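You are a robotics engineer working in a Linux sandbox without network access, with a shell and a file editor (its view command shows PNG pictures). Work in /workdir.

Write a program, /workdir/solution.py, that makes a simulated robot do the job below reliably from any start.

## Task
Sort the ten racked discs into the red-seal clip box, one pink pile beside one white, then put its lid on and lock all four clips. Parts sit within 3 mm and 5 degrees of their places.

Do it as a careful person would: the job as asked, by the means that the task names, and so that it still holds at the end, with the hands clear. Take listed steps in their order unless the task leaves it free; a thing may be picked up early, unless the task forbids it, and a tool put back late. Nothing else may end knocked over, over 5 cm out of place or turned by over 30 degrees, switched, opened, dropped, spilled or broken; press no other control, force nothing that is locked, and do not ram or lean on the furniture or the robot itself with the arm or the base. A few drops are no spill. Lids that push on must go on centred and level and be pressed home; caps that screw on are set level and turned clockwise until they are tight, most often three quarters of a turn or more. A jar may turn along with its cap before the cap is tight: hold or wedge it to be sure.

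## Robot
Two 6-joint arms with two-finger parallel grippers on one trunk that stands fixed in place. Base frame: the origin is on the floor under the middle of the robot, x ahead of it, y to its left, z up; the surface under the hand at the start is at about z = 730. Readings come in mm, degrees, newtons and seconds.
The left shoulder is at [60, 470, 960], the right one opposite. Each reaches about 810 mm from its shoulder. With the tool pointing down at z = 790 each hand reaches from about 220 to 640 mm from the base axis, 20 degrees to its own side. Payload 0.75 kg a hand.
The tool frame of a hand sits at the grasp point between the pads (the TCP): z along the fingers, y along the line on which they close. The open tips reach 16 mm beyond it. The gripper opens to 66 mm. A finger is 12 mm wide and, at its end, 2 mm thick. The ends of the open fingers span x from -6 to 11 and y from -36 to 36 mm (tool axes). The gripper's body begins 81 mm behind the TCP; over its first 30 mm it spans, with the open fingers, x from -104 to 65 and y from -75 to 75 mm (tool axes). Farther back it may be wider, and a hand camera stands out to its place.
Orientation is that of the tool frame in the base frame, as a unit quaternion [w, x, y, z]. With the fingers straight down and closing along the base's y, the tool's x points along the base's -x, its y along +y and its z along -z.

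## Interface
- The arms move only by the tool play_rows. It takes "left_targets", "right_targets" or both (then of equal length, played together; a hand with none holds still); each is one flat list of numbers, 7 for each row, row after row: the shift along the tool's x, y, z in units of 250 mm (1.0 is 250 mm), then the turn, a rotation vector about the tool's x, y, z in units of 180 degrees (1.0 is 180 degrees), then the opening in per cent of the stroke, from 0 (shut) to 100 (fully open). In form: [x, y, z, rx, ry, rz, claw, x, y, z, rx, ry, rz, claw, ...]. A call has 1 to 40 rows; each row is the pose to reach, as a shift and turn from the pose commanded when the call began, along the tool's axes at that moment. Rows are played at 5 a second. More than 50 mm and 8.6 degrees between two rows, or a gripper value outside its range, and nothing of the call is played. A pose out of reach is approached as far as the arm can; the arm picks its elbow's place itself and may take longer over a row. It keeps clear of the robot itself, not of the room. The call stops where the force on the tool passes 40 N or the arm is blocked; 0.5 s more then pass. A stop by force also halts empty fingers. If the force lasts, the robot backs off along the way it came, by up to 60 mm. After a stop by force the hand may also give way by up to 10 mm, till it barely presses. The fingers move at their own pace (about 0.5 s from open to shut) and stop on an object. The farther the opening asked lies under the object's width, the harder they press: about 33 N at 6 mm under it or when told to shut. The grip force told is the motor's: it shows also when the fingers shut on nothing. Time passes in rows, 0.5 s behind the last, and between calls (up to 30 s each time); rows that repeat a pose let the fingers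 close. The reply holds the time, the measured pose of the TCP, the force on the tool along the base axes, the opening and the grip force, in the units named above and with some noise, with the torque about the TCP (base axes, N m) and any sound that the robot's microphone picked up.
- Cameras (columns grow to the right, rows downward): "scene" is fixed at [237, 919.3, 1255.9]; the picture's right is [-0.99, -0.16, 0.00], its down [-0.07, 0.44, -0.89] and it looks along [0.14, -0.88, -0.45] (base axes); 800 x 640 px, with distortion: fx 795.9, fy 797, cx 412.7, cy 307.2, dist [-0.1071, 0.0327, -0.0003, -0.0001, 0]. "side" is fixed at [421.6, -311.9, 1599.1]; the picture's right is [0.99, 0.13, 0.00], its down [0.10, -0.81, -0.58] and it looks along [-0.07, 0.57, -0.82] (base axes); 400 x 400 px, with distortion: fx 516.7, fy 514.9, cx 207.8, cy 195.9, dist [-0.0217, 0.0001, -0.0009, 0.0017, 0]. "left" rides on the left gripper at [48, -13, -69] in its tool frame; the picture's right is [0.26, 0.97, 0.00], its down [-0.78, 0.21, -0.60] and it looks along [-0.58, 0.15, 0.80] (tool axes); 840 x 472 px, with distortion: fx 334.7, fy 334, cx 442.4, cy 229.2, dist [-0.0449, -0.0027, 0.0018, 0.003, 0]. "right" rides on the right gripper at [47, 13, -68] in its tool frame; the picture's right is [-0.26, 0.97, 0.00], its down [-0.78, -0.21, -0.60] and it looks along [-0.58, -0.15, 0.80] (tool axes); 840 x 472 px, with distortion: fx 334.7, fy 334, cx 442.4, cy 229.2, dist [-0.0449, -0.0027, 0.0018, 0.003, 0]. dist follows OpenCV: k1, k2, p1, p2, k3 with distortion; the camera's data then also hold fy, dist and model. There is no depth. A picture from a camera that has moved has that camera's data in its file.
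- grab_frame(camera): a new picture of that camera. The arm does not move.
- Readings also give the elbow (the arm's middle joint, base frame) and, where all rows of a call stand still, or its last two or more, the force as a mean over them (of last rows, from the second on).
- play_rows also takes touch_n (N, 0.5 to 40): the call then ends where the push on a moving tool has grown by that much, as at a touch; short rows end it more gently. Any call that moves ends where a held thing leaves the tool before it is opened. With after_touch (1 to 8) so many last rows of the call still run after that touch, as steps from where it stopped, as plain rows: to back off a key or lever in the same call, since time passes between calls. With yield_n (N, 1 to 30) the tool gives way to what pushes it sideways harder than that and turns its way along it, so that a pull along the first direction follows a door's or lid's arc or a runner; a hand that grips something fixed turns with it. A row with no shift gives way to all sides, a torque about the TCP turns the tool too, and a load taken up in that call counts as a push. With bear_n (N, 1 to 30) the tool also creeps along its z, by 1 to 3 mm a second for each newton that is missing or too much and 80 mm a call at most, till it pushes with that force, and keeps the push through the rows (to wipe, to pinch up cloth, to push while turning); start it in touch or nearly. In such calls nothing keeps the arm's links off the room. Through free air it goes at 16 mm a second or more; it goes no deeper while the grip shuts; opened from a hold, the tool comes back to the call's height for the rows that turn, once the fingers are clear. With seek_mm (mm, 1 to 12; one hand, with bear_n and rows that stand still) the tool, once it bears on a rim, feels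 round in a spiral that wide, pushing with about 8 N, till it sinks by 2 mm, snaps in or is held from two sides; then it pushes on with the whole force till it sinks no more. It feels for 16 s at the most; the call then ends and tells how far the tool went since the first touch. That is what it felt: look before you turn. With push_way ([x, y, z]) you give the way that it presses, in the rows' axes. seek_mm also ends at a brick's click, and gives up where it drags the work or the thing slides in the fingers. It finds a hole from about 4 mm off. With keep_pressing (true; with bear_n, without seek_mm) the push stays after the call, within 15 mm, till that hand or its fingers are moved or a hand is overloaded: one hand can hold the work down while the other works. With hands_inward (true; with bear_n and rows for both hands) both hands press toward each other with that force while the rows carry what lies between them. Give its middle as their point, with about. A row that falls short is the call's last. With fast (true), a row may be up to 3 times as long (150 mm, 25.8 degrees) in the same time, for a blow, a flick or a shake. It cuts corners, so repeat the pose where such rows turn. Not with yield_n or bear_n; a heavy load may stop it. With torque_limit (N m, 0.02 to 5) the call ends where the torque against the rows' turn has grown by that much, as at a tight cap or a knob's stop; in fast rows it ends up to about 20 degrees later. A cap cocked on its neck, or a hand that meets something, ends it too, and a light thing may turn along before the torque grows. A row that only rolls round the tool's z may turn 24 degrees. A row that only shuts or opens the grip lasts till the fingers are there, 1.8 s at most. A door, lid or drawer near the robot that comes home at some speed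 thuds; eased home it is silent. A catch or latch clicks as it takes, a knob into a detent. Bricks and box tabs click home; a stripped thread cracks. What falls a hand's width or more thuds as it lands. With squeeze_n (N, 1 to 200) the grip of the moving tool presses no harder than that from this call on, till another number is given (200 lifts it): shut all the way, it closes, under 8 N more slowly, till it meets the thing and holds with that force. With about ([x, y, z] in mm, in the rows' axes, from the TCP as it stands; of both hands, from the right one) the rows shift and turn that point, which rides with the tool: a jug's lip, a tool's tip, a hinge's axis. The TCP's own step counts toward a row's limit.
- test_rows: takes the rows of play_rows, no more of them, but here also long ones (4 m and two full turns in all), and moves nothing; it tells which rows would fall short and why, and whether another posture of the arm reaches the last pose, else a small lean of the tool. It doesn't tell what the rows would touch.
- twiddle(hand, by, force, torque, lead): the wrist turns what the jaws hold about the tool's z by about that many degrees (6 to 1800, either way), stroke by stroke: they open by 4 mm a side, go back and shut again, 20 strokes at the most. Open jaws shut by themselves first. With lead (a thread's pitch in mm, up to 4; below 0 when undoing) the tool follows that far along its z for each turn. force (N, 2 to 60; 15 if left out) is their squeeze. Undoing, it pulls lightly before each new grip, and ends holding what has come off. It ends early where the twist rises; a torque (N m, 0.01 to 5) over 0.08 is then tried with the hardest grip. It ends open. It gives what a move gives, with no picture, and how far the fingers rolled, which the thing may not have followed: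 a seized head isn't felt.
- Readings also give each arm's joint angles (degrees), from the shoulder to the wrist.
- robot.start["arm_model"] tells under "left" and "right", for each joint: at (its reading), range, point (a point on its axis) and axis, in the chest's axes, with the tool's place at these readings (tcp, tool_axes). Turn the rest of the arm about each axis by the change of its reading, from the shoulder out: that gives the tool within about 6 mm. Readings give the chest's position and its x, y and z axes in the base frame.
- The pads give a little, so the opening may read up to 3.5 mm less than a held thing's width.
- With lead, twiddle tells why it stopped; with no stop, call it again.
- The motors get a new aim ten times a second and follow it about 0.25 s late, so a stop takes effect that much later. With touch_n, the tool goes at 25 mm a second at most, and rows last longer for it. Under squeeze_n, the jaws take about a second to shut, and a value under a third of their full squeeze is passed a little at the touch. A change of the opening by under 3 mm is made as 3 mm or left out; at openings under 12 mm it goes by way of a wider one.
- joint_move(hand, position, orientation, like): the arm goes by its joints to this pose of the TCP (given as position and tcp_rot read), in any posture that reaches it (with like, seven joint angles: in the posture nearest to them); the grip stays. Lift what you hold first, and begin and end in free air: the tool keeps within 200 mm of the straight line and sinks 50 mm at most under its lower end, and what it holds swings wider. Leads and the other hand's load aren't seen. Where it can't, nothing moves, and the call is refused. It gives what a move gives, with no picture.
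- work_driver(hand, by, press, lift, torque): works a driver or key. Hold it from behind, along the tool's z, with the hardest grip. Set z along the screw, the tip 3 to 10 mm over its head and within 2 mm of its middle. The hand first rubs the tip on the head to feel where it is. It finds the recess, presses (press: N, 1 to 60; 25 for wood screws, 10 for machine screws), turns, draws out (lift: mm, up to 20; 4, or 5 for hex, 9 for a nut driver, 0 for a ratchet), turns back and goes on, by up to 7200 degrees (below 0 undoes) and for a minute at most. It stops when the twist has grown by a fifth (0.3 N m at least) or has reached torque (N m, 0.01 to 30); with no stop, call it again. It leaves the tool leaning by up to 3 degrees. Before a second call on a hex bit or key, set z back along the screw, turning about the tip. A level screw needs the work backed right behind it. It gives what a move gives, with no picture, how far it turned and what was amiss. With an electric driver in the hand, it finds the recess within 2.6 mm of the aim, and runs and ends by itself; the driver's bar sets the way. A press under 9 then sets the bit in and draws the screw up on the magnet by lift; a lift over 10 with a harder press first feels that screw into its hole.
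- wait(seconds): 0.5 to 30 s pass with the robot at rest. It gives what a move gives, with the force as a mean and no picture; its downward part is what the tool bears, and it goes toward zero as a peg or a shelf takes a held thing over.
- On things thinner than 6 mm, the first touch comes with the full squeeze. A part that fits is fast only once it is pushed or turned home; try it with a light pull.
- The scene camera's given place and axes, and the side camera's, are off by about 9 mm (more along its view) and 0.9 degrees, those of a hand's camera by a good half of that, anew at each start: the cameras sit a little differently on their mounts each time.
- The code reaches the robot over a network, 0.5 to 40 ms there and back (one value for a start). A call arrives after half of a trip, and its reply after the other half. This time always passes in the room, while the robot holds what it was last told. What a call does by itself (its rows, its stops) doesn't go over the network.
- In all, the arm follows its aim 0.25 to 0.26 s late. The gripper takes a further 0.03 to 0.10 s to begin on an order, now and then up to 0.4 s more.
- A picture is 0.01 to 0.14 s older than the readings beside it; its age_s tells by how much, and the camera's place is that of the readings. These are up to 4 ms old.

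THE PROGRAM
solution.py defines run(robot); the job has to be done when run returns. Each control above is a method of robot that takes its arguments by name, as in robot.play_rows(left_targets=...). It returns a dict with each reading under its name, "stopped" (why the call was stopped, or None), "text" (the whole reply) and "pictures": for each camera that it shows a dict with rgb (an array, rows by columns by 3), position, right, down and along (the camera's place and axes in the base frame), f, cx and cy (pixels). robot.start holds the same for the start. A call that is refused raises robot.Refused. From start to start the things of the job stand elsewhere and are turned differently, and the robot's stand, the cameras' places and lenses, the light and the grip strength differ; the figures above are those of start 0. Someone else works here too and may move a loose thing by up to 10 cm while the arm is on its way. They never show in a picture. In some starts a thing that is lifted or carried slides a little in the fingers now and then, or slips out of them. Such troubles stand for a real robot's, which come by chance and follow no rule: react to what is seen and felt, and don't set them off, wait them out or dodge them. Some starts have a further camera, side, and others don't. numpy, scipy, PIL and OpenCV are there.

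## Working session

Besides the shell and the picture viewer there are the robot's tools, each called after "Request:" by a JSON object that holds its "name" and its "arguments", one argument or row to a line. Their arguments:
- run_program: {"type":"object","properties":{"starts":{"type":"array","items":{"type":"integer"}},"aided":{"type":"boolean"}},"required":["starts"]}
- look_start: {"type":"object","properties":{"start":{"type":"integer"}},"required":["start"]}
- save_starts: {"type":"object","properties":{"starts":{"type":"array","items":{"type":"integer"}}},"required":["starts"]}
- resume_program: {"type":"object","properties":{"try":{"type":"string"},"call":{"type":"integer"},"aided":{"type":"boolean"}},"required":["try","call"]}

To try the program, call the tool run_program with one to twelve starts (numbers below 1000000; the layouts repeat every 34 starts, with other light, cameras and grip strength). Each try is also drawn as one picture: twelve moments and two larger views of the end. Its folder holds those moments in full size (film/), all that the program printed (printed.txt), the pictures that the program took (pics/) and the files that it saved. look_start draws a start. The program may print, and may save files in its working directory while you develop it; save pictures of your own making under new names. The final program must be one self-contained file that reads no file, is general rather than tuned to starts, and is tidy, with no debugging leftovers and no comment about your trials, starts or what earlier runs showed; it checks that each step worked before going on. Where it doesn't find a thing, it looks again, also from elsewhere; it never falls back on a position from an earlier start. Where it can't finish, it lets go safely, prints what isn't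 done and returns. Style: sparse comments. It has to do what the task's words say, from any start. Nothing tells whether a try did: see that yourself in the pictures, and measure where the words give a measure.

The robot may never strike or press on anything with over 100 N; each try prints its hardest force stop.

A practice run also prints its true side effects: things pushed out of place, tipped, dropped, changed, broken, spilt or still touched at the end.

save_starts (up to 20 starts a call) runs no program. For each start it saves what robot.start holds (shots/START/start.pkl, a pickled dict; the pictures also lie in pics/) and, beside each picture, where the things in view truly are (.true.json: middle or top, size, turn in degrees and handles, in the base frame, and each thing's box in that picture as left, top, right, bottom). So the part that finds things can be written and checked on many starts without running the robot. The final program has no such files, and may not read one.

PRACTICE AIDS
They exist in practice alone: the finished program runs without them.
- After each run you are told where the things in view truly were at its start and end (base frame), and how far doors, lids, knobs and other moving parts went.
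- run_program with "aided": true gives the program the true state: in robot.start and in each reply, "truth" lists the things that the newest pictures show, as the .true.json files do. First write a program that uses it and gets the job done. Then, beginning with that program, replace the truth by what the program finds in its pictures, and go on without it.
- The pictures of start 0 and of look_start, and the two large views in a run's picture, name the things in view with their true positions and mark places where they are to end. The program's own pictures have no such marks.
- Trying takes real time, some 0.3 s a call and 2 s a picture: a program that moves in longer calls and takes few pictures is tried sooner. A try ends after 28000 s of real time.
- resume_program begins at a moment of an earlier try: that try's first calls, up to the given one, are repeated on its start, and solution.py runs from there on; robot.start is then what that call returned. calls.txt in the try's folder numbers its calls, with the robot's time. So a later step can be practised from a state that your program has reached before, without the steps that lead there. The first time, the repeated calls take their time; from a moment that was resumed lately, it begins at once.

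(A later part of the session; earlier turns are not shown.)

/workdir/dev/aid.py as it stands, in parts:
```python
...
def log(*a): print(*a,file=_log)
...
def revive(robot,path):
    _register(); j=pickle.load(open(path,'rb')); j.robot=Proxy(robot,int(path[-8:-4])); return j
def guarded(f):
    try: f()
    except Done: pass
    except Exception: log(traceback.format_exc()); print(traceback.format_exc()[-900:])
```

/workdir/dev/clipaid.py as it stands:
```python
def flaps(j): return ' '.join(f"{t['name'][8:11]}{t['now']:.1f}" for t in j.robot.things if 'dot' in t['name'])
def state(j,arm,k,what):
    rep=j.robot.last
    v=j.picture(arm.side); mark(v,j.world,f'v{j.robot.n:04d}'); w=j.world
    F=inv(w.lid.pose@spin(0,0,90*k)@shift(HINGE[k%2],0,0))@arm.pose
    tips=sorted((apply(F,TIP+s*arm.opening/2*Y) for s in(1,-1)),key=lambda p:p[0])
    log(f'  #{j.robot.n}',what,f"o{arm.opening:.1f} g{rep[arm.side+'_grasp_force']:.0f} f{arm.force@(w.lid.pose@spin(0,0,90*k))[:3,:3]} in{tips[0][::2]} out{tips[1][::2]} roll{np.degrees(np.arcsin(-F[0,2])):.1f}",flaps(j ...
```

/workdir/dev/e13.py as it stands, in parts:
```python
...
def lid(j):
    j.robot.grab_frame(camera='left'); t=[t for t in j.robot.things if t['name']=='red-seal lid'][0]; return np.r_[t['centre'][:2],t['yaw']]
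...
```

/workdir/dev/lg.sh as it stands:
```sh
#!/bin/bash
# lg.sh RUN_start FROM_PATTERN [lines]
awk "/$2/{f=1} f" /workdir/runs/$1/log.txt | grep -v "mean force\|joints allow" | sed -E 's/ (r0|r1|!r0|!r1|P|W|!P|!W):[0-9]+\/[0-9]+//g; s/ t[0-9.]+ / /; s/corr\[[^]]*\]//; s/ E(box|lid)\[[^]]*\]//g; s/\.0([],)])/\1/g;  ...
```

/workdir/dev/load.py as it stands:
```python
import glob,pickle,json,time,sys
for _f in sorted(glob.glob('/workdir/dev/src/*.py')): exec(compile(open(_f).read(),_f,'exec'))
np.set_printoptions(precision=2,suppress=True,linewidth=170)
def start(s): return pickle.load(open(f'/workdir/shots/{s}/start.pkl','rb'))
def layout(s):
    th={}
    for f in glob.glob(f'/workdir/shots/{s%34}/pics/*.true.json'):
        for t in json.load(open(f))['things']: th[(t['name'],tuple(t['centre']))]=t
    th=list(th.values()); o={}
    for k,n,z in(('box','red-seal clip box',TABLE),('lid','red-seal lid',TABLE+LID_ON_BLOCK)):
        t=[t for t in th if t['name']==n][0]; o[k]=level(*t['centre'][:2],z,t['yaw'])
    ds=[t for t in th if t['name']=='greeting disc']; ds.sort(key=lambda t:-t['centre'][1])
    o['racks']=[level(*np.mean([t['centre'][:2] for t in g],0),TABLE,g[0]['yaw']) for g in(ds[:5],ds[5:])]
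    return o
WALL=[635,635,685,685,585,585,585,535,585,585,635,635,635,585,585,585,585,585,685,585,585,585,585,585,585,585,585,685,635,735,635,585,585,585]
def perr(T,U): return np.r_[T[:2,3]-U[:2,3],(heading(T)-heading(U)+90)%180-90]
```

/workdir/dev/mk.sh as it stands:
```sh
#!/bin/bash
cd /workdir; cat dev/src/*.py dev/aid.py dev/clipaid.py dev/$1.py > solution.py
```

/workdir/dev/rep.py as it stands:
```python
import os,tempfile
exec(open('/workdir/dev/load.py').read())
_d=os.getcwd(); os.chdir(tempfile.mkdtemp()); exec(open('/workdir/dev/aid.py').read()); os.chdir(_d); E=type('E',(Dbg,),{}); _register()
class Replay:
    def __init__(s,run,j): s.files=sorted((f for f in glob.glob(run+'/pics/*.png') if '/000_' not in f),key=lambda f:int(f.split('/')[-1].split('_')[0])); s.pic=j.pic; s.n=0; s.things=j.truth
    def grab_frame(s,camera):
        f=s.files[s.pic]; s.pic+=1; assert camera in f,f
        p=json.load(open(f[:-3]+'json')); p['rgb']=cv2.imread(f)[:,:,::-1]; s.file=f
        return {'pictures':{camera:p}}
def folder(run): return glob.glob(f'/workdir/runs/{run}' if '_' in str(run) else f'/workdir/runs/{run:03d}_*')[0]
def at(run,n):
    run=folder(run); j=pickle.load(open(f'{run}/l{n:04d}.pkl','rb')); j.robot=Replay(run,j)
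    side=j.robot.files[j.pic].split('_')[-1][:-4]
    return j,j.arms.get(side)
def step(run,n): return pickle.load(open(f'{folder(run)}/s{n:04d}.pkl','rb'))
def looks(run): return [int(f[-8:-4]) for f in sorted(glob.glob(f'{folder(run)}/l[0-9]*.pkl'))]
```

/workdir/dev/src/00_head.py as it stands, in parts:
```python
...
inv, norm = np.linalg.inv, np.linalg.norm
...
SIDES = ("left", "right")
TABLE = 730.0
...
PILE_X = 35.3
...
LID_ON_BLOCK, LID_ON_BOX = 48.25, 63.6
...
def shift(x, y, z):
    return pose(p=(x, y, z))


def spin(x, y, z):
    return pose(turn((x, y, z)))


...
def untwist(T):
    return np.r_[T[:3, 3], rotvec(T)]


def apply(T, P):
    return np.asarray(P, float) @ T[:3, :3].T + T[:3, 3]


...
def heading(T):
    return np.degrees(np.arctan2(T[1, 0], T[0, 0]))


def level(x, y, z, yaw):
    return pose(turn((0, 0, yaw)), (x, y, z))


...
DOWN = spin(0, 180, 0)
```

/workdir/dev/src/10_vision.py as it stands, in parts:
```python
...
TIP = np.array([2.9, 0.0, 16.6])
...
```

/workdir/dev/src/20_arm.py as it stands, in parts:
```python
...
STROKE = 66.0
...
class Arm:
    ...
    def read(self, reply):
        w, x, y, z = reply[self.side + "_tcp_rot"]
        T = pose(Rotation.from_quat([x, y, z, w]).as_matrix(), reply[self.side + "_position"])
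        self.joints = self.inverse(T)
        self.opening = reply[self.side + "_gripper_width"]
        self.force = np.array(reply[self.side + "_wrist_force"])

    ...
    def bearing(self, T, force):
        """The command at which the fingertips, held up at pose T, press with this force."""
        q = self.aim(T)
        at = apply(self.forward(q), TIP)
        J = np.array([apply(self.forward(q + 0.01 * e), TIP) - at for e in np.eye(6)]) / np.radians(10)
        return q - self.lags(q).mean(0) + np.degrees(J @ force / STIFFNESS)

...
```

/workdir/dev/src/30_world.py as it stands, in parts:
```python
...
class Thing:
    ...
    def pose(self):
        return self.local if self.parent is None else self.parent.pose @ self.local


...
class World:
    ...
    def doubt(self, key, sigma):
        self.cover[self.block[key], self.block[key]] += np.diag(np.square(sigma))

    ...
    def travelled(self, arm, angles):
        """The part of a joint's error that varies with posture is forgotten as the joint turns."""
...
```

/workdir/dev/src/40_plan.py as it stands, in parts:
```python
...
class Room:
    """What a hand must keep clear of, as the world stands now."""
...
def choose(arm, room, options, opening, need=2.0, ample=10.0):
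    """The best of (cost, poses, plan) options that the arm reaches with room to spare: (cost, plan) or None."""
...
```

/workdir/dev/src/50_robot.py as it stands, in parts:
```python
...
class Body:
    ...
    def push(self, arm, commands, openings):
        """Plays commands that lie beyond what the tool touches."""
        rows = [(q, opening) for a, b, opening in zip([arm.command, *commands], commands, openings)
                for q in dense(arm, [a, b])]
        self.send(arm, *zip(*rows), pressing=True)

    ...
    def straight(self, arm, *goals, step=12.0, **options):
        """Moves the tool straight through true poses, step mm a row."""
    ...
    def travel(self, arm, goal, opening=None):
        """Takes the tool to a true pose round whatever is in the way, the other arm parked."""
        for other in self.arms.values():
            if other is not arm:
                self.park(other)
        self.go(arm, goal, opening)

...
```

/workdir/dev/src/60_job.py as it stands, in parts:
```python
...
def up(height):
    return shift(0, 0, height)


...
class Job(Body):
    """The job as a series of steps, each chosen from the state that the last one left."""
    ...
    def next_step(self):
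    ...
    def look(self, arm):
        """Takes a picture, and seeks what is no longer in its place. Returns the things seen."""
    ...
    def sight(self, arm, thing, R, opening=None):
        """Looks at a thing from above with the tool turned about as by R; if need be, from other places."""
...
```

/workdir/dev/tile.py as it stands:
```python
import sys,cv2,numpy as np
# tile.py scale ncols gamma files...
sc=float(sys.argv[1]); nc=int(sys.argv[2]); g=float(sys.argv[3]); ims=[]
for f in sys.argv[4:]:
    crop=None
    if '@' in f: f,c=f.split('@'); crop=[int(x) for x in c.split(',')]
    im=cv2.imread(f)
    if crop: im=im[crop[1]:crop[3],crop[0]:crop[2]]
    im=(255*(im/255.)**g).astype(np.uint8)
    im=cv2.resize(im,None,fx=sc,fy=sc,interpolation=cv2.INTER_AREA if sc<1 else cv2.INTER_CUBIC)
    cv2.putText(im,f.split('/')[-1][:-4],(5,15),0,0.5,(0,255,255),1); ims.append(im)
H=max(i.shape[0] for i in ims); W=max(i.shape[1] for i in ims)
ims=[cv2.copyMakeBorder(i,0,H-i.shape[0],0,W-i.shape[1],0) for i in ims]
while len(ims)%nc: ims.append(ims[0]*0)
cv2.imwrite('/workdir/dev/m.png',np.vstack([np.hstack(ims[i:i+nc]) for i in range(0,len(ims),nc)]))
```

```bash
cd /workdir; grep -h "snap\|misfit" runs/0{19,2[0-9],3[0-9]}_*/log.txt | sed -E 's/.*heard: ([a-z, ]*).*/\1/; s/.*misfit ([-0-9.]*) .*, (79[0-9.]*|78[0-9.]*|80[0-9.]*)\], [-0-9.]*, ([0-9.]*)\).*/m\1,z\2,t\3;/' | tr '\n' ' ' | cut -c1-1200; echo; dev/lg.sh 042_start26 "#379 lay_lid" 22; cd runs/042_start26; ls v03[89]*.jpg v040*.jpg
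```

```text
  misfit [241.7  43. ] [  47.9 -188.5  102.1   -1.     3.2   34.9]   misfit [4.4 5.3] [   2.2    1.9   66.8   -0.8   -2.5 -178.2]   misfit [12.3 64.3] [   3.6    7.3  123.    -0.8   -7.2 -176.3]   misfit [3.4 4.4] [  -0.7   -2.5   65.9   -0.2    3.4 -179.3]   misfit [ 6.2 61.1] [  -2.9    1.   121.4    2.4    2.  -176.4]   misfit [1.7 4.9] [  1.6   1.1  66.5   0.9   2.3 179.9]   misfit [ 4.1 57.5] [  3.6   3.5 118.9  -2.   -0.8 179.5] snap   misfit [0.9 0.6] [  0.1   0.8  63.4  -0.7  -0.4 179.9]   misfit [213.6  45.5] [  -4.2 -188.4  105.     0.9    2.6  -17.2]   misfit [6.1 4.2] [-4.3 -3.6 66.9  0.2  0.6  1.8]   misfit [ 7.  68.8] [ -0.4  -5.1 128.7   1.4   1.9   1.4]   misfit [6.4 5.3] [-4.2 -4.  66.7  1.9 -0.4  1.8]   misfit [ 9.7 68.1] [  0.6  -6.1 126.9   2.5   2.    2.6]   misfit [5.8 2.4] [-4.2 -4.2 65.4 -0.  -0.4  1.2]   misfit [ 9.8 63. ] [ -4.5  -8.  123.8   1.8   0.9   1.3]   misfit [8.4 5.5] [-6.4 -3.7 66.8 -1.9 -0.5  2.3]   misfit [183.4  43.8] [ 127.4 -119.7  104.3    1.1    1.8   41.4]   misfit [7.7 3.5] [-2.8 -4.8 66.8 -0.   0.2  2.1]   misfit [ 8.6 57.4] [ -1.3   3.9 120.7   0.3   0.1   3.4]   misfit [1.8 4.2] [ 1.2 -0.7 65.6  1.8 -0.5  0.7]   misfit [ 2.2 60. ] [ 

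== #379 lay_lid t=539 
 #381 l o15.3 box:86/87 !lid:24/45 heldlid[22.7 82.8 19.7] tilt[-1.4 2.1]
 #383 l o15.3 !box:13/13 lid:24/41 heldlid[22.7 82.6 19.7] tilt[-4.6 7. ]
 #385 l o15.3 !box:10/11 lid:26/41 heldlid[22.8 82.4 19.5] tilt[-4.5 7.2]
 #399 l o65.7 lid:136/137
 #401 l o65.7 lid:112/136
 misfit 3.2 [-3.8 1.9 65. 2. 0. 0.8] [([339, 202, 760], 118, 0), ([340, 202, 794], -62, 2)]
TROUBLE the lid is not seated
== #401 pick_lid t=569 
 #403 l o25.8 lid:86/97
 #407 l o25.8 lid:59/67
 #410 l o25.8 lid:44/56
 #417 l o15.6 !box:13/13 lid:39/51 heldlid[18.5 83.4 27.3] tilt[-4.2 -2. ]
== #417 lay_lid t=587 
 #419 l o15.6 box:85/85 !lid:33/50 heldlid[18.5 83.4 27.3] tilt[-1.5 1.9]
 #421 l o15.3 !box:14/14 lid:33/51 heldlid[18.1 83.4 27.4] tilt[-4.9 6.7]
 #423 l o15.3 !box:10/11 lid:35/51 heldlid[18.1 83.3 27.2] tilt[-4.9 7. ]
 #440 l o66.0 lid:106/131
 #442 l o66.0 lid:111/138
 misfit 3.4 [-0.5 5.7 66.2 0.2 -0.4 2.9] [([334, 200, 760], 117, 0), ([335, 199, 795], -59, 0)]
TROUBLE the lid is not seated
== #442 pick_lid t=620 
v0381.jpg
v0383.jpg
v0385.jpg
v0399.jpg
v0401.jpg
v0403.jpg
v0407.jpg
```

```bash
cd /workdir/runs/042_start26; python3 ../../dev/tile.py 0.9 2 0.8 v0381.jpg v0385.jpg v0399.jpg v0423.jpg; cd /workdir; for s in 21 0 7; do grep heldlid runs/042_start$s/log.txt | sed -E 's/ (r0|r1|!r0|!r1|P|W|!P|!W):[0-9]+\/[0-9]+//g; s/corr\[[^]]*\]//; s/  +/ /g' | cut -c1-150; done
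```

```text
 #351 r t0.1 o15.5 box:40/40 lid:68/74 Ebox[ 2.6 -1.1 -0.1] Elid[ 2.1 -2.7 -0.2] heldlid[-20.2 -80.7 23.7] tilt[ 0.2 -0.3]
 #353 r t0.2 o15.5 box:54/54 lid:72/74 Ebox[ 2.4 -1.1 -0.2] Elid[ 2.6 -1.3 0.6] heldlid[-20.1 -80.8 23.1] tilt[ -5.7 -17.8]
 #355 r t0.1 o15.5 lid:71/74 Elid[ 2.5 -1.3 0.5] heldlid[-20.1 -80.8 22.6] tilt[-4.5 7.5]
 #359 r t0.1 o15.5 lid:69/74 Elid[ 2.8 -1.7 0.5] heldlid[-20.1 -80.7 22.3] tilt[-4.3 7.3]
 #328 l t0.1 o15.2 lid:35/37 Elid[-0.1 -2. -0.7] heldlid[24.4 81.7 21.4] tilt[ 0.3 -2.2]
 #330 l t0.1 o15.2 box:100/101 lid:36/37 Ebox[ 0. -1.3 0.2] Elid[-0.7 -1.8 -1.8] heldlid[24.3 81.7 21.5] tilt[ 2.1 -12.5]
 #332 l t0.1 o15.2 !box:14/14 lid:36/37 Elid[-0.1 -1.7 -1.3] heldlid[24.5 81.6 21.3] tilt[-4.5 7.1]
 #335 l t0.1 o15.2 !box:12/12 lid:35/36 Elid[-0. -2. -0.6] heldlid[24.7 81.5 21.1] tilt[-4.2 7.2]
 #410 l t0.2 o15.5 box:16/16 lid:57/64 Ebox[ 2.6 -2.2 -0.1] Elid[ 2.7 -3.7 -1.6] heldlid[-13.5 84.3 19.9] tilt[-2.7 -0. ]
 #412 l t0.1 o15.5 box:51/51 lid:54/64 Ebox[ 2.6 -2.1 -0. ] Elid[ 0.4 -3.1 -1.1] heldlid[-13.6 84. 19.9] tilt[1.7 2.2]
 #414 l t0.1 o15.5 lid:54/64 Elid[ 3.2 -2. -1.4] heldlid[-13.7 83.8 19.7] tilt[4.7 6.9]
 #416 l t0.1 o15.5 lid:54/64 Elid[ 3.3 -2.1 -1.5] heldlid[-13.8 83.6 19.6] tilt[4.8 7.3]
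```

View /workdir/dev/m.png

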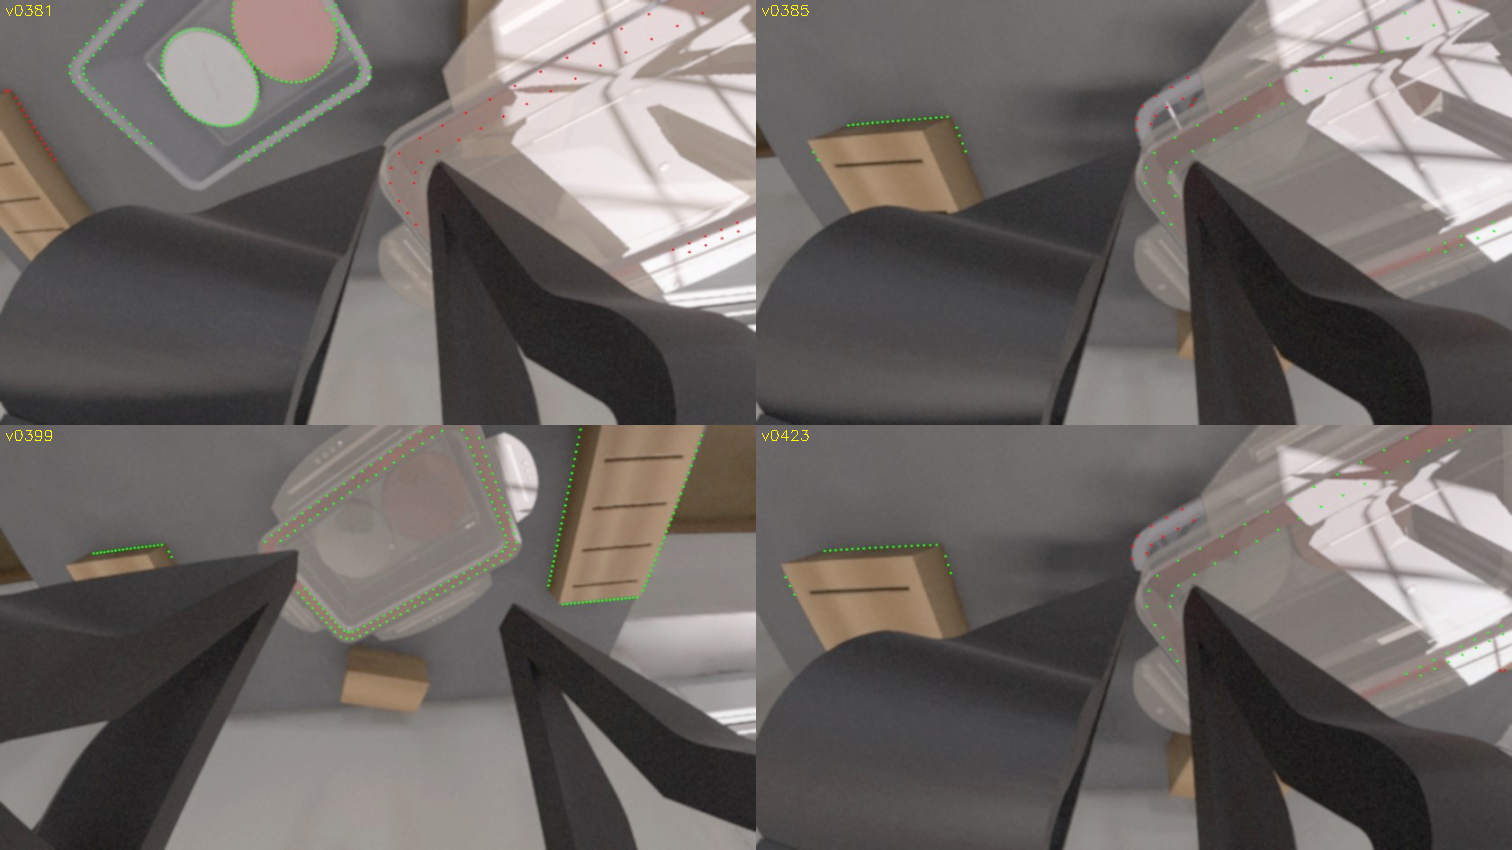

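```bash
cd /workdir; cat dev/e12.py | head -30; cat > dev/e15.py <<'EOF'
def lidtruth(j):
    T=[t for t in j.robot.things if t['name'].startswith('red-seal')]
    return [(t['centre'],t['yaw'],t['tilt']) for t in T]
class E(Dbg): pass
def rub(j,arm,press,radius,tw):
    w=j.world; room=Room(w,[w.lid,w.box]); L=level(*w.lid.pose[:2,3],TABLE+LID_ON_BOX,heading(w.lid.pose))
    grips=[spin(0,0,yaw)@up(-1)@DOWN@shift(*-TIP) for yaw in (90,-90)]
    G=choose(arm,room,[(0,[L@G,up(45)@L@G],G) for G in grips],60)[1]
    j.travel(arm,up(45)@L@G,60); j.look(arm); L=level(*w.lid.pose[:2,3],TABLE+LID_ON_BOX,heading(w.lid.pose))
    j.straight(arm,up(2)@L@G,step=6)
    j.push(arm,[arm.bearing(L@G,-press*Z)]*3,[60]*3)
    for a0 in (0,360):
        cs=[arm.bearing(L@level(radius*np.cos(np.radians(a)),radius*np.sin(np.radians(a)),0,tw*np.sin(np.radians(2.5*a)))@G,-press*Z) for a in range(a0,a0+360,20)]
        j.push(arm,cs,[60]*len(cs)); log('  rubbed',(inv(L)@arm.pose@shift(*TIP))[:3,3])
    j.push(arm,[arm.bearing(L@G,-press*Z)]*2,[60]*2)
    j.straight(arm,up(45)@arm.pose,step=9); w.doubt(w.lid,(3,3,2,1,1,2)); j.sight(arm,w.lid,arm.pose[:3,:3],STROKE); log('  after',press,radius,lidtruth(j))
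def run(robot):
    n=min((401,442,486),key=lambda n:abs({401:569,442:620,486:677}[n]-robot.start['time_s']))
    j=revive(robot,f'/workdir/runs/042_start26/s{n:04d}.pkl'); arm=j.arms['left']
    def go():
        for press,radius in ((4,4),(7,6)):
            rub(j,arm,press,radius,3)
    guarded(go)
EOF
dev/mk.sh e15
```

```text
class E(Dbg):
    def take(s,reply): s.robot.last=reply; super().take(reply)
def st(j,arm,k,what):
    rep=j.robot.last; j.robot.grab_frame(camera=arm.side); w=j.world
    F=inv(w.lid.pose@spin(0,0,90*k)@shift(HINGE[k%2],0,0))@arm.pose
    tips=sorted((apply(F,TIP+s*arm.opening/2*Y) for s in(1,-1)),key=lambda p:p[0])
    t=[t for t in j.robot.things if t['name']=='red-seal lid'][0]; c=np.array(t['centre'])
    if what=='touch': j.c0=c
    R=(w.lid.pose@spin(0,0,90*k))[:3,:3]
    log(what,f"o{arm.opening:.1f} g{rep[arm.side+'_grasp_force']:.0f} f{arm.force@R} in{tips[0]} out{tips[1][::2]} box{((c-j.c0)@R)[:2]} y{t['yaw']:.0f} t{t['tilt']}",[t['now'] for t in j.robot.things if 'dot' in t['name'] and 0.5<abs(t['now'])])
def attempt(s,arm,k,plan,push,stages):
    world=s.world; log('attempt',k,plan,push)
    G,o=straddle(k,FLAP_ARC[0],*plan)
    def goal(height=45): return up(height)@world.lid.pose@G
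    s.arrive(arm,goal,world.lid,o); s.approach(arm,goal,(24,),[world.lid]); s.straight(arm,goal(0),step=4); st(s,arm,k,'touch')
    L=world.lid.pose; outward=(L@spin(0,0,90*k))[:3,0]
    def stage(outer,press):
        grip,width=straddle(k,outer,*plan)
        return arm.bearing(L@grip,-press*(Z+push*(12-outer[0])/11*outward)),width
    cs,ws=zip(*(stage(o,p) for o,p in zip(FLAP_ARC[:1]*2+FLAP_ARC,(5,10,14,16,18,18,18,18))))
    s.push(arm,cs[:3],ws[:3]); st(s,arm,k,'press')
    s.push(arm,cs[3:],ws[3:]); st(s,arm,k,'arc')
    for under,press in stages:
        c=stage(FLAP_ARC[-1],press)[0]; s.push(arm,[c]*2,[ws[-1]-under]*2); st(s,arm,k,f'{under},{press}')
    s.push(arm,[arm.command]*2,[arm.opening+5]*2); st(s,arm,k,'open')
    s.straight(arm,up(45)@shift(*4*outward)@arm.pose,step=9); st(s,arm,k,'up'); world.doubt(world.lid,6*RESTING); s.look(arm)
def run(robot):
    j=revive(robot,'/workdir/runs/036_start21/s0071.pkl'); a=j.arms['left']
    def f():
        attempt(j,a,3,(-48,0,-90,0),0,[(3,18),(6,18),(9,18),(12,18),(12,24),(18,24)])
```

Request:
{"name": "resume_program", "arguments": {
  "try": "042_start26",
  "call": 401,
  "aided": true
}}

```text
start 26: the program ran to its end; ended at 607 s after 20 calls; force stops 0; side effects: none; picture: runs/043_start26/film.png
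truly, at the start (base frame, mm): red-seal clip box middle [340.0, 207.0, 760.0], turned 117.0 degrees; greeting disc middle [258.0, 397.0, 775.0], turned -87.0 degrees; greeting disc middle [294.0, 398.0, 775.0], turned -87.0 degrees; greeting disc middle [330.0, 400.0, 775.0], turned -87.0 degrees; greeting disc middle [366.0, 402.0, 775.0], turned -87.0 degrees; greeting disc middle [402.0, 403.0, 775.0], turned -87.0 degrees; greeting disc middle [372.0, -50.0, 775.0], turned -88.0 degrees; greeting disc middle [408.0, -49.0, 775.0], turned -88.0 degrees; greeting disc middle [444.0, -48.0, 775.0], turned -88.0 degrees; greeting disc middle [480.0, -47.0, 775.0], turned -88.0 degrees; greeting disc middle [516.0, -46.0, 775.0], turned -88.0 degrees; red-seal lid middle [513.0, 184.0, 776.0], turned -108.0 degrees; disc rack middle [444.0, -48.0, 744.0], turned -88.0 degrees; red lid one-dot clip middle [485.0, 96.0, 780.0], turned to 0.0 degrees (shut 90.0, open 0.0); red lid four-dot clip middle [451.0, 204.0, 780.0], turned to 0.0 degrees (shut 90.0, open 0.0); red lid three-dot clip middle [541.0, 272.0, 780.0], turned to 0.0 degrees (shut 90.0, open 0.0)
truly, at the end (base frame, mm): red-seal clip box middle [341.0, 200.0, 760.0], turned 120.0 degrees; greeting disc middle [323.0, 230.0, 736.0], turned -142.0 degrees; greeting disc middle [358.0, 168.0, 735.0], turned -157.0 degrees; greeting disc middle [324.0, 230.0, 733.0], turned -143.0 degrees; greeting disc middle [323.0, 230.0, 734.0], turned -142.0 degrees; greeting disc middle [359.0, 168.0, 733.0], turned -157.0 degrees; greeting disc middle [355.0, 166.0, 736.0], turned 23.0 degrees; greeting disc middle [323.0, 230.0, 737.0], turned -161.0 degrees; greeting disc middle [357.0, 168.0, 737.0],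 turned 8.0 degrees; greeting disc middle [321.0, 229.0, 739.0], turned 175.0 degrees; greeting disc middle [323.0, 230.0, 740.0], turned 64.0 degrees; red-seal lid middle [341.0, 200.0, 792.0], turned -60.0 degrees; red lid four-dot clip middle [285.0, 167.0, 795.0], turned to 0.0 degrees (shut 90.0, open 0.0); red lid two-dot clip middle [397.0, 232.0, 795.0], turned to 0.0 degrees (shut 90.0, open 0.0); red lid three-dot clip middle [295.0, 280.0, 795.0], turned to 0.0 degrees (shut 90.0, open 0.0); red lid one-dot clip middle [387.0, 120.0, 795.0], turned to 0.0 degrees (shut 90.0, open 0.0)
truly, parts that move: red lid one-dot clip turns from 90 (shut) to 0 (open) degrees: 0 at the start, 0 to 0 on the way, 0 at the end; red lid four-dot clip turns from 90 (shut) to 0 (open) degrees: 0 at the start, 0 to 0 on the way, 0 at the end; red lid three-dot clip turns from 90 (shut) to 0 (open) degrees: 0 at the start, 0 to 0 on the way, 0 at the end; red lid two-dot clip turns from 90 (shut) to 0 (open) degrees: 0 at the start, 0 to 0 on the way, 0 at the end
```

```bash
cd /workdir; grep "rubbed\|after\|heard\|Error\|line" runs/043_start26/log.txt | cut -c1-200
```

```text
  rubbed [-1.1 -2.2  1.4]
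   #407 play_rows None ['heard: snap']
  rubbed [-1.2  0.5 -0.1]
  after 4 4 [([341.0, 200.0, 760.0], 119.0, 0), ([341.0, 200.0, 792.0], -61.0, 0)]
  rubbed [ 2.4 -1.1 -0.2]
  rubbed [ 0.1  1.9 -0.3]
  after 7 6 [([341.0, 200.0, 760.0], 120.0, 0), ([341.0, 200.0, 792.0], -60.0, 0)]
```

Request:
{"name": "resume_program", "arguments": {
  "try": "042_start26",
  "call": 442,
  "aided": true
}}

```text
start 26: the program ran to its end; ended at 657 s after 20 calls; force stops 0; side effects: none; picture: runs/044_start26/film.png
truly, at the start (base frame, mm): red-seal clip box middle [340.0, 207.0, 760.0], turned 117.0 degrees; greeting disc middle [258.0, 397.0, 775.0], turned -87.0 degrees; greeting disc middle [294.0, 398.0, 775.0], turned -87.0 degrees; greeting disc middle [330.0, 400.0, 775.0], turned -87.0 degrees; greeting disc middle [366.0, 402.0, 775.0], turned -87.0 degrees; greeting disc middle [402.0, 403.0, 775.0], turned -87.0 degrees; greeting disc middle [372.0, -50.0, 775.0], turned -88.0 degrees; greeting disc middle [408.0, -49.0, 775.0], turned -88.0 degrees; greeting disc middle [444.0, -48.0, 775.0], turned -88.0 degrees; greeting disc middle [480.0, -47.0, 775.0], turned -88.0 degrees; greeting disc middle [516.0, -46.0, 775.0], turned -88.0 degrees; red-seal lid middle [513.0, 184.0, 776.0], turned -108.0 degrees; disc rack middle [444.0, -48.0, 744.0], turned -88.0 degrees; red lid one-dot clip middle [485.0, 96.0, 780.0], turned to 0.0 degrees (shut 90.0, open 0.0); red lid four-dot clip middle [451.0, 204.0, 780.0], turned to 0.0 degrees (shut 90.0, open 0.0); red lid three-dot clip middle [541.0, 272.0, 780.0], turned to 0.0 degrees (shut 90.0, open 0.0)
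truly, at the end (base frame, mm): red-seal clip box middle [334.0, 200.0, 760.0], turned 117.0 degrees; greeting disc middle [317.0, 231.0, 736.0], turned -145.0 degrees; greeting disc middle [319.0, 232.0, 733.0], turned -146.0 degrees; greeting disc middle [317.0, 231.0, 734.0], turned -145.0 degrees; greeting disc middle [347.0, 168.0, 736.0], turned 21.0 degrees; greeting disc middle [318.0, 231.0, 737.0], turned -163.0 degrees; greeting disc middle [349.0, 169.0, 737.0], turned 6.0 degrees; greeting disc middle [316.0, 230.0, 739.0], turned 172.0 degrees; greeting disc middle [318.0, 232.0, 740.0], turned 62.0 degrees; red-seal lid middle [338.0, 198.0, 795.0], turned -58.0 degrees; red lid four-dot clip middle [283.0, 164.0, 798.0], turned to 0.1 degrees (shut 90.0, open 0.0); red lid three-dot clip middle [288.0, 277.0, 798.0], turned to 0.0 degrees (shut 90.0, open 0.0); red lid two-dot clip middle [392.0, 233.0, 798.0], turned to 0.1 degrees (shut 90.0, open 0.0); red lid one-dot clip middle [387.0, 120.0, 798.0], turned to 0.0 degrees (shut 90.0, open 0.0); lid block middle [513.0, 184.0, 752.0], turned -108.0 degrees; disc rack middle [329.0, 400.0, 744.0], turned -88.0 degrees
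truly, parts that move: red lid one-dot clip turns from 90 (shut) to 0 (open) degrees: 0 at the start, 0 to 0 on the way, 0 at the end; red lid four-dot clip turns from 90 (shut) to 0 (open) degrees: 0 at the start, 0 to 0.1 on the way, 0.1 at the end; red lid three-dot clip turns from 90 (shut) to 0 (open) degrees: 0 at the start, 0 to 0 on the way, 0 at the end; red lid two-dot clip turns from 90 (shut) to 0 (open) degrees: 0 at the start, 0 to 0.1 on the way, 0.1 at the end
```

```bash
cd /workdir; grep "rubbed\|after\|heard\|Error\|line" runs/044_start26/log.txt | cut -c1-200; cd runs/042_start21; awk '/#421 inspect/{f=1} f' log.txt | head -7 | cut -c1-100; python3 ../../dev/tile.py 0.8 2 0.8 $(ls v042[2-9].jpg v043[01].jpg 2>/dev/null| head -4)
```

```text
  rubbed [-2.5 -2.2  2.9]
  rubbed [-1.8 -0.1  2.9]
  after 4 4 [([334.0, 200.0, 760.0], 117.0, 0), ([336.0, 197.0, 795.0], -59.0, 0)]
  rubbed [-0.8 -1.8  2.9]
  rubbed [-0.7 -1.9  2.9]
  after 7 6 [([334.0, 200.0, 760.0], 117.0, 0), ([338.0, 198.0, 795.0], -58.0, 0)]
== #421 inspect t=593 wall=584,37,-0.3,s6 
  #423 l t0.1 o65.7 corr[0.7 0.2 0.2] r0:73/73 r1:53/53 lid:130/130 Elid[ 3.3 -1.  -0.6]
  #425 l t0.1 o65.7 corr[0.3 0.1 0. ] r0:90/90 lid:142/144 Elid[ 3.5 -1.  -0.6]
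  #427 l t0.1 o65.7 corr[-0.2 -0.2 -0.1] r0:65/65 r1:81/81 lid:129/129 Elid[ 3.5 -1.1 -0.6]
  #429 l t0.1 o65.7 corr[0.2 0.  0.1] r0:44/44 lid:140/140 Elid[ 3.6 -1.1 -0.6]
  #431 l t0.1 o65.7 corr[-0.   0.1 -0.1] r1:69/69 lid:146/146 Elid[ 3.6 -1.2 -0.6]
== #431 lock_clip t=619 wall=584,37,-0.3,s6 
```

View /workdir/dev/m.png

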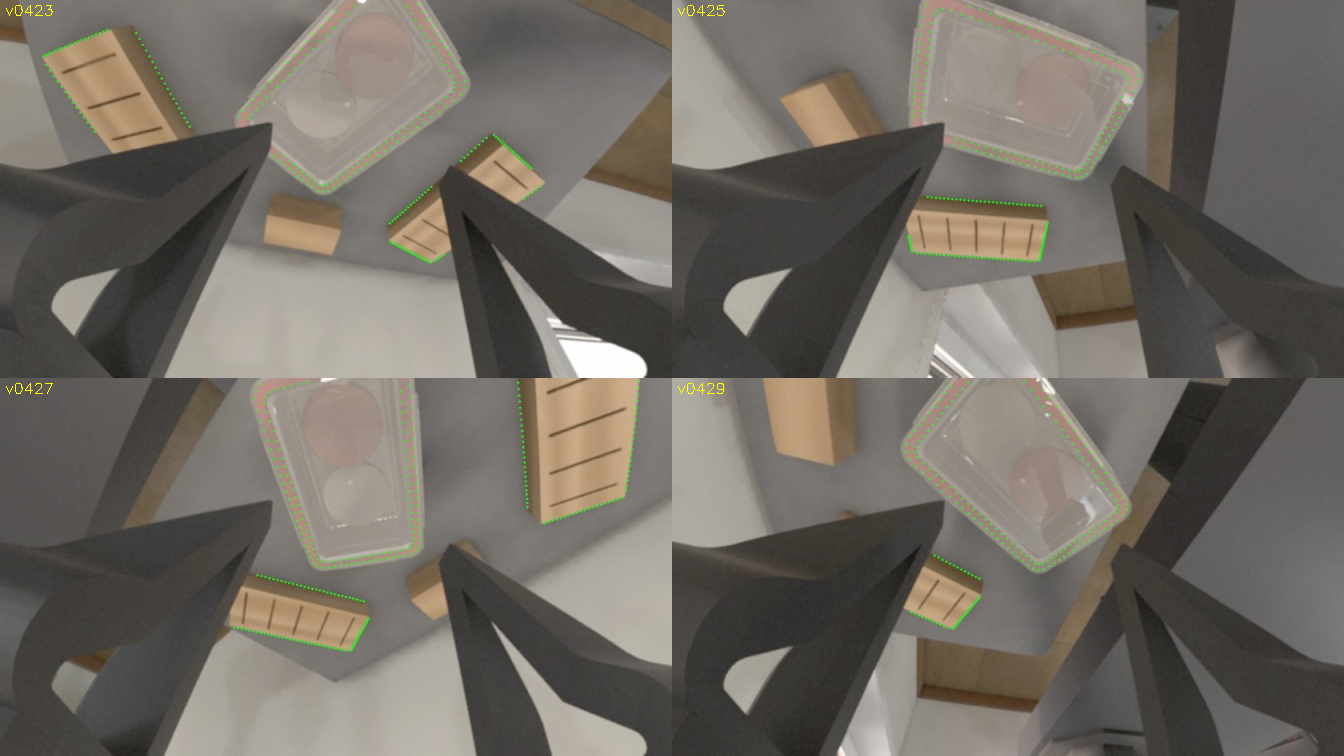

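```bash
cd /workdir; grep -c snap runs/0{26,36}_*/log.txt | tr '\n' ' '; echo; cat > /tmp/t.py <<'EOF'
exec(open('/workdir/dev/rep.py').read())
for run,ns in (('042_start26',(399,401)),('042_start26',(440,442)),('042_start26',(484,486)),('042_start21',(371,373)),('042_start0',(353,355)),('042_start7',(435,437))):
    ls=looks(run); ns=[min(ls,key=lambda l:abs(l-n)) for n in ns]
    j,arm=at(run,ns[0]); w=j.world
    for p in w.piles.values(): p.tracked=True
    for n in ns:
        j2,arm2=at(run,n); j.robot=j2.robot
        for h in SIDES: j.world.travelled(j.arms[h],j2.arms[h].joints-j.arms[h].joints); j.arms[h].joints=j2.arms[h].joints; j.arms[h].opening=j2.arms[h].opening
        Job.look(j,arm)
    T={t['name']:level(*t['centre'],t['yaw']) for t in step(run,ns[1]).truth}
    tr=untwist(inv(T['red-seal clip box'])@T['red-seal lid']); es=untwist(inv(w.box.pose)@w.lid.pose); R=(inv(T['red-seal clip box'])@w.box.pose)[:2,:2]
    print(run,[(p.count,p.visible) for p in w.piles.values()],'est',R@es[:2],round((es[5]+90)%180-90,1),'true',tr[:2],round((tr[5]+90)%180-90,1))
EOF
python3 /tmp/t.py
```

```text
runs/026_start13/log.txt:1 runs/026_start18/log.txt:1 runs/026_start3/log.txt:1 runs/026_start32/log.txt:1 runs/026_start5/log.txt:1 runs/026_start8/log.txt:1 runs/036_start19/log.txt:1 runs/036_start21/log.txt:1 runs/036_start32/log.txt:1 runs/036_start5/log.txt:1 runs/036_start6/log.txt:1 runs/036_start7/log.txt:1 Traceback (most recent call last):
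  File "/tmp/t.py", line 10, in <module>
    T={t['name']:level(*t['centre'],t['yaw']) for t in step(run,ns[1]).truth}
                                    ~^^^^^^^
KeyError: 'yaw'
```

```bash
cd /workdir; sed -i "s/for t in step(run,ns\[1\]).truth}/for t in step(run,ns[1]).truth if 'red-seal' in t['name']}/" /tmp/t.py; python3 /tmp/t.py
```

```text
042_start26 [(4, 60), (2, 60)] est [-3.7  1.9] 0.8 true [-0.5 -0.9] 0.0
042_start26 [(4, 60), (12, 60)] est [-0.5  5.7] 2.9 true [-1.3 -0.4] 4.0
042_start26 [(0, 60), (11, 60)] est [-2.5  2. ] 1.4 true [-2.2  0.1] 0.0
042_start21 [(9, 60), (33, 60)] est [-0.3  0.3] 0.3 true [0. 0.] 0.0
042_start0 [(16, 60), (10, 60)] est [ 3.6 -4.2] 0.6 true [ 0.7 -0.7] 0.0
042_start7 [(31, 60), (9, 60)] est [-3.8 -4.3] 1.1 true [ 0. -0.] 0.0
```

```bash
cd /workdir; cat > dev/piles.py <<'EOF'
# piles.py RUN... : true top discs in the box frame, whenever they change
exec(open('/workdir/dev/rep.py').read())
def tops(truth,ref):
    B=[t for t in truth if t['name']=='red-seal clip box']
    if not B: return None
    B=level(*B[0]['centre'][:2],TABLE,B[0]['yaw']); B=B if B[:,0]@ref[:,0]>0 else B@spin(0,0,180)
    ds=[apply(inv(B),t['centre']) for t in truth if t['name']=='greeting disc']; ds=[d for d in ds if abs(d[0])<75 and abs(d[1])<50 and d[2]<30]
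    return B,sorted(ds,key=lambda d:(d[0]>0,d[2]))
for run in sys.argv[1:]:
    print(run); last=None
    for f in sorted(glob.glob(folder(run)+'/s0*.pkl')):
        j=pickle.load(open(f,'rb'))
        if j.world.racked or j.world.current or j.world.box.local is None: continue
        r=tops(j.truth,j.world.box.pose)
        if r and len(r[1])>=8:
            dev=[d[:2]-(np.sign(d[0])*PILE_X,0) for d in r[1]]
            print('  ',f[-8:-4],Job.next_step(j).__name__ if Job.next_step(j) else '',r[0][:2,3],round(heading(r[0])),' '.join(f'{a:.0f},{b:.0f}' for a,b in dev).replace('-0','0'),'max %.1f'%norm(dev,axis=1).max())
EOF
python3 dev/piles.py 042_start{7,26,0,21}
```

```text
042_start7
   0390 pick_lid [284. 129.] 63 0,0 0,0 0,0 -1,-2 0,0 0,0 0,0 1,2 1,-1 0,0 max 1.9
   0410 lay_lid [284. 129.] 63 0,0 0,0 0,0 -1,-2 0,0 0,0 0,0 1,2 1,-1 0,0 max 1.9
   0437 lock_clip [282. 134.] 64 -1,0 -1,0 -1,-1 -1,-1 0,1 0,1 0,1 0,1 0,-1 0,0 max 1.5
   0452 lock_clip [281. 130.] 64 2,-1 2,-1 1,-1 1,-1 0,0 0,0 0,0 1,1 1,-1 0,0 max 2.3
   0464 lock_clip [275. 127.] 64 2,-3 2,-2 2,-3 1,-3 0,-3 1,-2 1,-2 1,-1 1,-3 1,-3 max 3.6
   0475 lock_clip [271. 125.] 64 0,-3 0,-3 -1,-3 -1,-3 -2,0 -2,0 -2,0 -2,0 -2,-2 -6,0 max 6.2
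   0484 inspect [277. 127.] 65 0,0 0,0 0,0 0,0 -2,1 -2,1 -2,1 -1,3 -2,1 -6,1 max 6.3
042_start26
   0366 pick_lid [340. 207.] 117 0,0 0,0 -1,4 -1,2 0,-1 1,1 0,0 0,0 0,2 0,0 max 4.0
   0379 lay_lid [340. 207.] 117 0,0 0,0 -1,4 -1,2 0,-1 1,1 0,0 0,0 0,2 0,0 max 4.0
   0401 pick_lid [339. 202.] 118 -1,0 0,1 -1,4 0,1 0,0 -1,1 -1,1 0,0 0,3 0,0 max 3.8
   0417 lay_lid [339. 201.] 118 0,0 0,1 0,3 0,1 0,-1 0,0 0,0 0,0 0,3 0,-1 max 3.2
   0442 pick_lid [334. 200.] 117 1,-2 0,0 1,3 1,1 -1,-1 0,0 0,0 0,0 0,2 0,0 max 3.1
   0459 lay_lid [334. 200.] 117 1,-2 0,0 0,2 0,0 -1,-1 0,0 0,0 0,0 0,2 0,0 max 2.5
   0486 lock_clip [331. 201.] 118 1,-1 0,0 0,3 0,0 0,0 -1,1 -1,1 0,0 -1,3 0,0 max 3.3
   0503 lock_clip [331. 201.] 118 1,-1 0,0 0,3 0,0 0,0 -1,1 -1,1 0,0 -1,3 0,0 max 3.3
   0515 lock_clip [335. 205.] 118 0,1 0,1 -1,4 -1,2 -2,1 -2,4 -2,4 -1,2 -1,5 -1,2 max 4.7
   0527 lock_clip [326. 207.] 118 2,-3 2,-1 2,1 2,-1 0,-1 1,0 1,0 1,0 1,2 1,0 max 3.5
   0536 lock_clip [329. 202.] 118 0,-2 0,-2 0,2 0,0 -1,-1 -1,0 -1,0 0,0 -3,2 -3,0 max 3.2
   0553 lock_clip [329. 202.] 118 0,-2 0,-2 0,2 0,0 -1,-1 -1,0 -1,0 0,0 -3,2 -3,0 max 3.2
   0567 lock_clip [325. 205.] 118 0,-3 -1,-2 0,1 -1,-1 -2,-1 -1,0 -1,0 -2,-1 -3,2 -4,-1 max 4.2
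   0583 lock_clip [325. 205.] 118 0,-3 -1,-2 0,1 -1,-1 -2,-1 -1,0 -1,0 -2,-1 -3,2 -4,-1 max 4.2
042_start0
   0313 pick_lid [394. 159.] 47 -1,-1 -1,1 -1,-2 -1,-2 0,-1 0,0 1,1 1,-1 0,2 1,-1 max 2.4
   0328 lay_lid [394. 159.] 47 -1,-1 -1,1 -1,-2 -1,-2 0,-1 0,0 1,1 1,-1 0,2 1,-1 max 2.4
   0355 lock_clip [389. 159.] 48 -1,0 0,0 0,-2 0,-2 1,-1 1,0 1,0 0,0 1,2 1,-1 max 2.4
   0369 lock_clip [390. 163.] 48 1,0 1,0 0,-3 1,-2 1,-3 0,0 0,0 1,-1 0,1 1,-2 max 3.2
   0379 lock_clip [385. 160.] 48 0,0 -1,1 0,-2 0,-1 -1,0 -1,1 -1,1 -1,1 -3,3 -3,0 max 4.6
   0392 lock_clip [381. 164.] 48 0,-4 -1,-3 0,-7 0,-5 -2,-5 -1,-3 -1,-3 -1,-3 -3,-1 -4,-4 max 6.6
   0405 inspect [393. 168.] 63 2,6 2,6 2,4 2,6 1,-4 1,-4 1,-4 1,-5 -1,-2 -2,-3 max 6.7
042_start21
   0334 pick_lid [309.  52.] 148 0,0 0,0 1,1 0,2 1,1 1,0 1,0 1,4 1,3 1,0 max 4.1
   0351 lay_lid [309.  52.] 148 0,0 0,0 1,1 0,2 1,1 1,0 1,0 1,4 1,3 1,0 max 4.1
   0373 lock_clip [309.  47.] 148 -1,0 -1,0 0,0 -1,1 1,1 0,0 0,0 0,3 0,2 0,0 max 3.4
   0386 lock_clip [306.  44.] 148 0,-2 0,-2 0,-2 0,-2 0,-2 0,-2 0,-2 0,0 1,-1 1,-3 max 3.4
   0399 lock_clip [308.  49.] 148 -2,1 -2,1 -1,1 -1,2 -1,1 0,1 0,1 -1,3 0,2 0,1 max 2.9
   0411 lock_clip [301.  51.] 147 1,0 1,0 0,1 0,1 -1,1 -1,0 -1,0 -1,3 -1,2 -1,0 max 3.5
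   0421 inspect [305.  52.] 147 -1,0 -1,0 -1,0 -1,1 -2,0 -1,-1 -1,-1 -2,2 -2,2 -5,-1 max 4.8
   0431 lock_clip [305.  52.] 147 -1,0 -1,0 -1,0 -1,1 -2,0 -1,-1 -1,-1 -2,2 -2,2 -5,-1 max 4.8
   0446 lock_clip [305.  52.] 147 -1,0 -1,0 -1,0 -1,1 -2,0 -1,-1 -1,-1 -2,2 -2,2 -5,-1 max 4.8
   0460 lock_clip [308.  56.] 147 0,1 0,1 1,2 0,2 0,1 -1,1 -1,0 -1,3 -1,2 -3,0 max 3.5
   0472 lock_clip [312.  59.] 147 0,2 0,2 0,2 0,2 -2,2 -1,1 -1,1 -1,3 -1,2 -3,0 max 3.4
```

```bash
cd /workdir; python3 - <<'EOF'
import json,glob,cv2
j=json.load(open('shots/0/pics/000_scene.true.json'))
print({k:(v if k!='things' else '') for k,v in j.items()})
seen=set()
for t in j['things']:
    if t['name'] not in seen: seen.add(t['name']); print(str(t)[:330])
im=cv2.imread('runs/042_start0/film.png'); print(im.shape)
h=im.shape[0]; cv2.imwrite('dev/m.png',im[int(h*0.55):])
EOF
```

```text
{'time_s': 0.0, 'things': ''}
{'name': 'red-seal clip box', 'centre': [394.0, 158.0, 760.0], 'size': [159.0, 104.0, 60.0], 'yaw': -133.0, 'tilt': 0, 'foot_top_z': [730.0, 790.0], 'box': [310, 341, 470, 461]}
{'name': 'greeting disc', 'centre': [428.0, 398.0, 775.0], 'size': [70.0, 70.0, 1.0], 'yaw': -115.0, 'tilt': 90, 'foot_top_z': [735.0, 814.0], 'box': [269, 491, 324, 565]}
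{'name': 'red-seal lid', 'centre': [564.0, 180.0, 776.0], 'size': [165.0, 110.0, 10.0], 'yaw': -96.0, 'tilt': 0, 'foot_top_z': [771.0, 781.0], 'box': [165, 342, 310, 435]}
{'name': 'disc rack', 'centre': [399.0, -4.0, 744.0], 'size': [82.0, 180.0, 28.0], 'yaw': -90.0, 'tilt': 0, 'foot_top_z': [730.0, 758.0], 'box': [337, 317, 483, 375]}
{'name': 'red lid one-dot clip', 'centre': [554.0, 88.0, 780.0], 'handles': [[553.0, 80.0, 780.0]], 'moves': 'turns', 'axis': [0.99, -0.11, 0.0], 'pivot': [555.0, 98.0, 779.0], 'now': 0.0, 'shut_open': [90.0, 0.0], 'box': [252, 338, 296, 351]}
{'name': 'red lid four-dot clip', 'centre': [500.0, 187.0, 780.0], 'handles': [[492.0, 188.0, 780.0]], 'moves': 'turns', 'axis': [-0.11, -0.99, 0.0], 'pivot': [510.0, 186.0, 779.0], 'now': 0.0, 'shut_open': [90.0, 0.0], 'box': [264, 365, 311, 415]}
(1000, 1280, 3)
```

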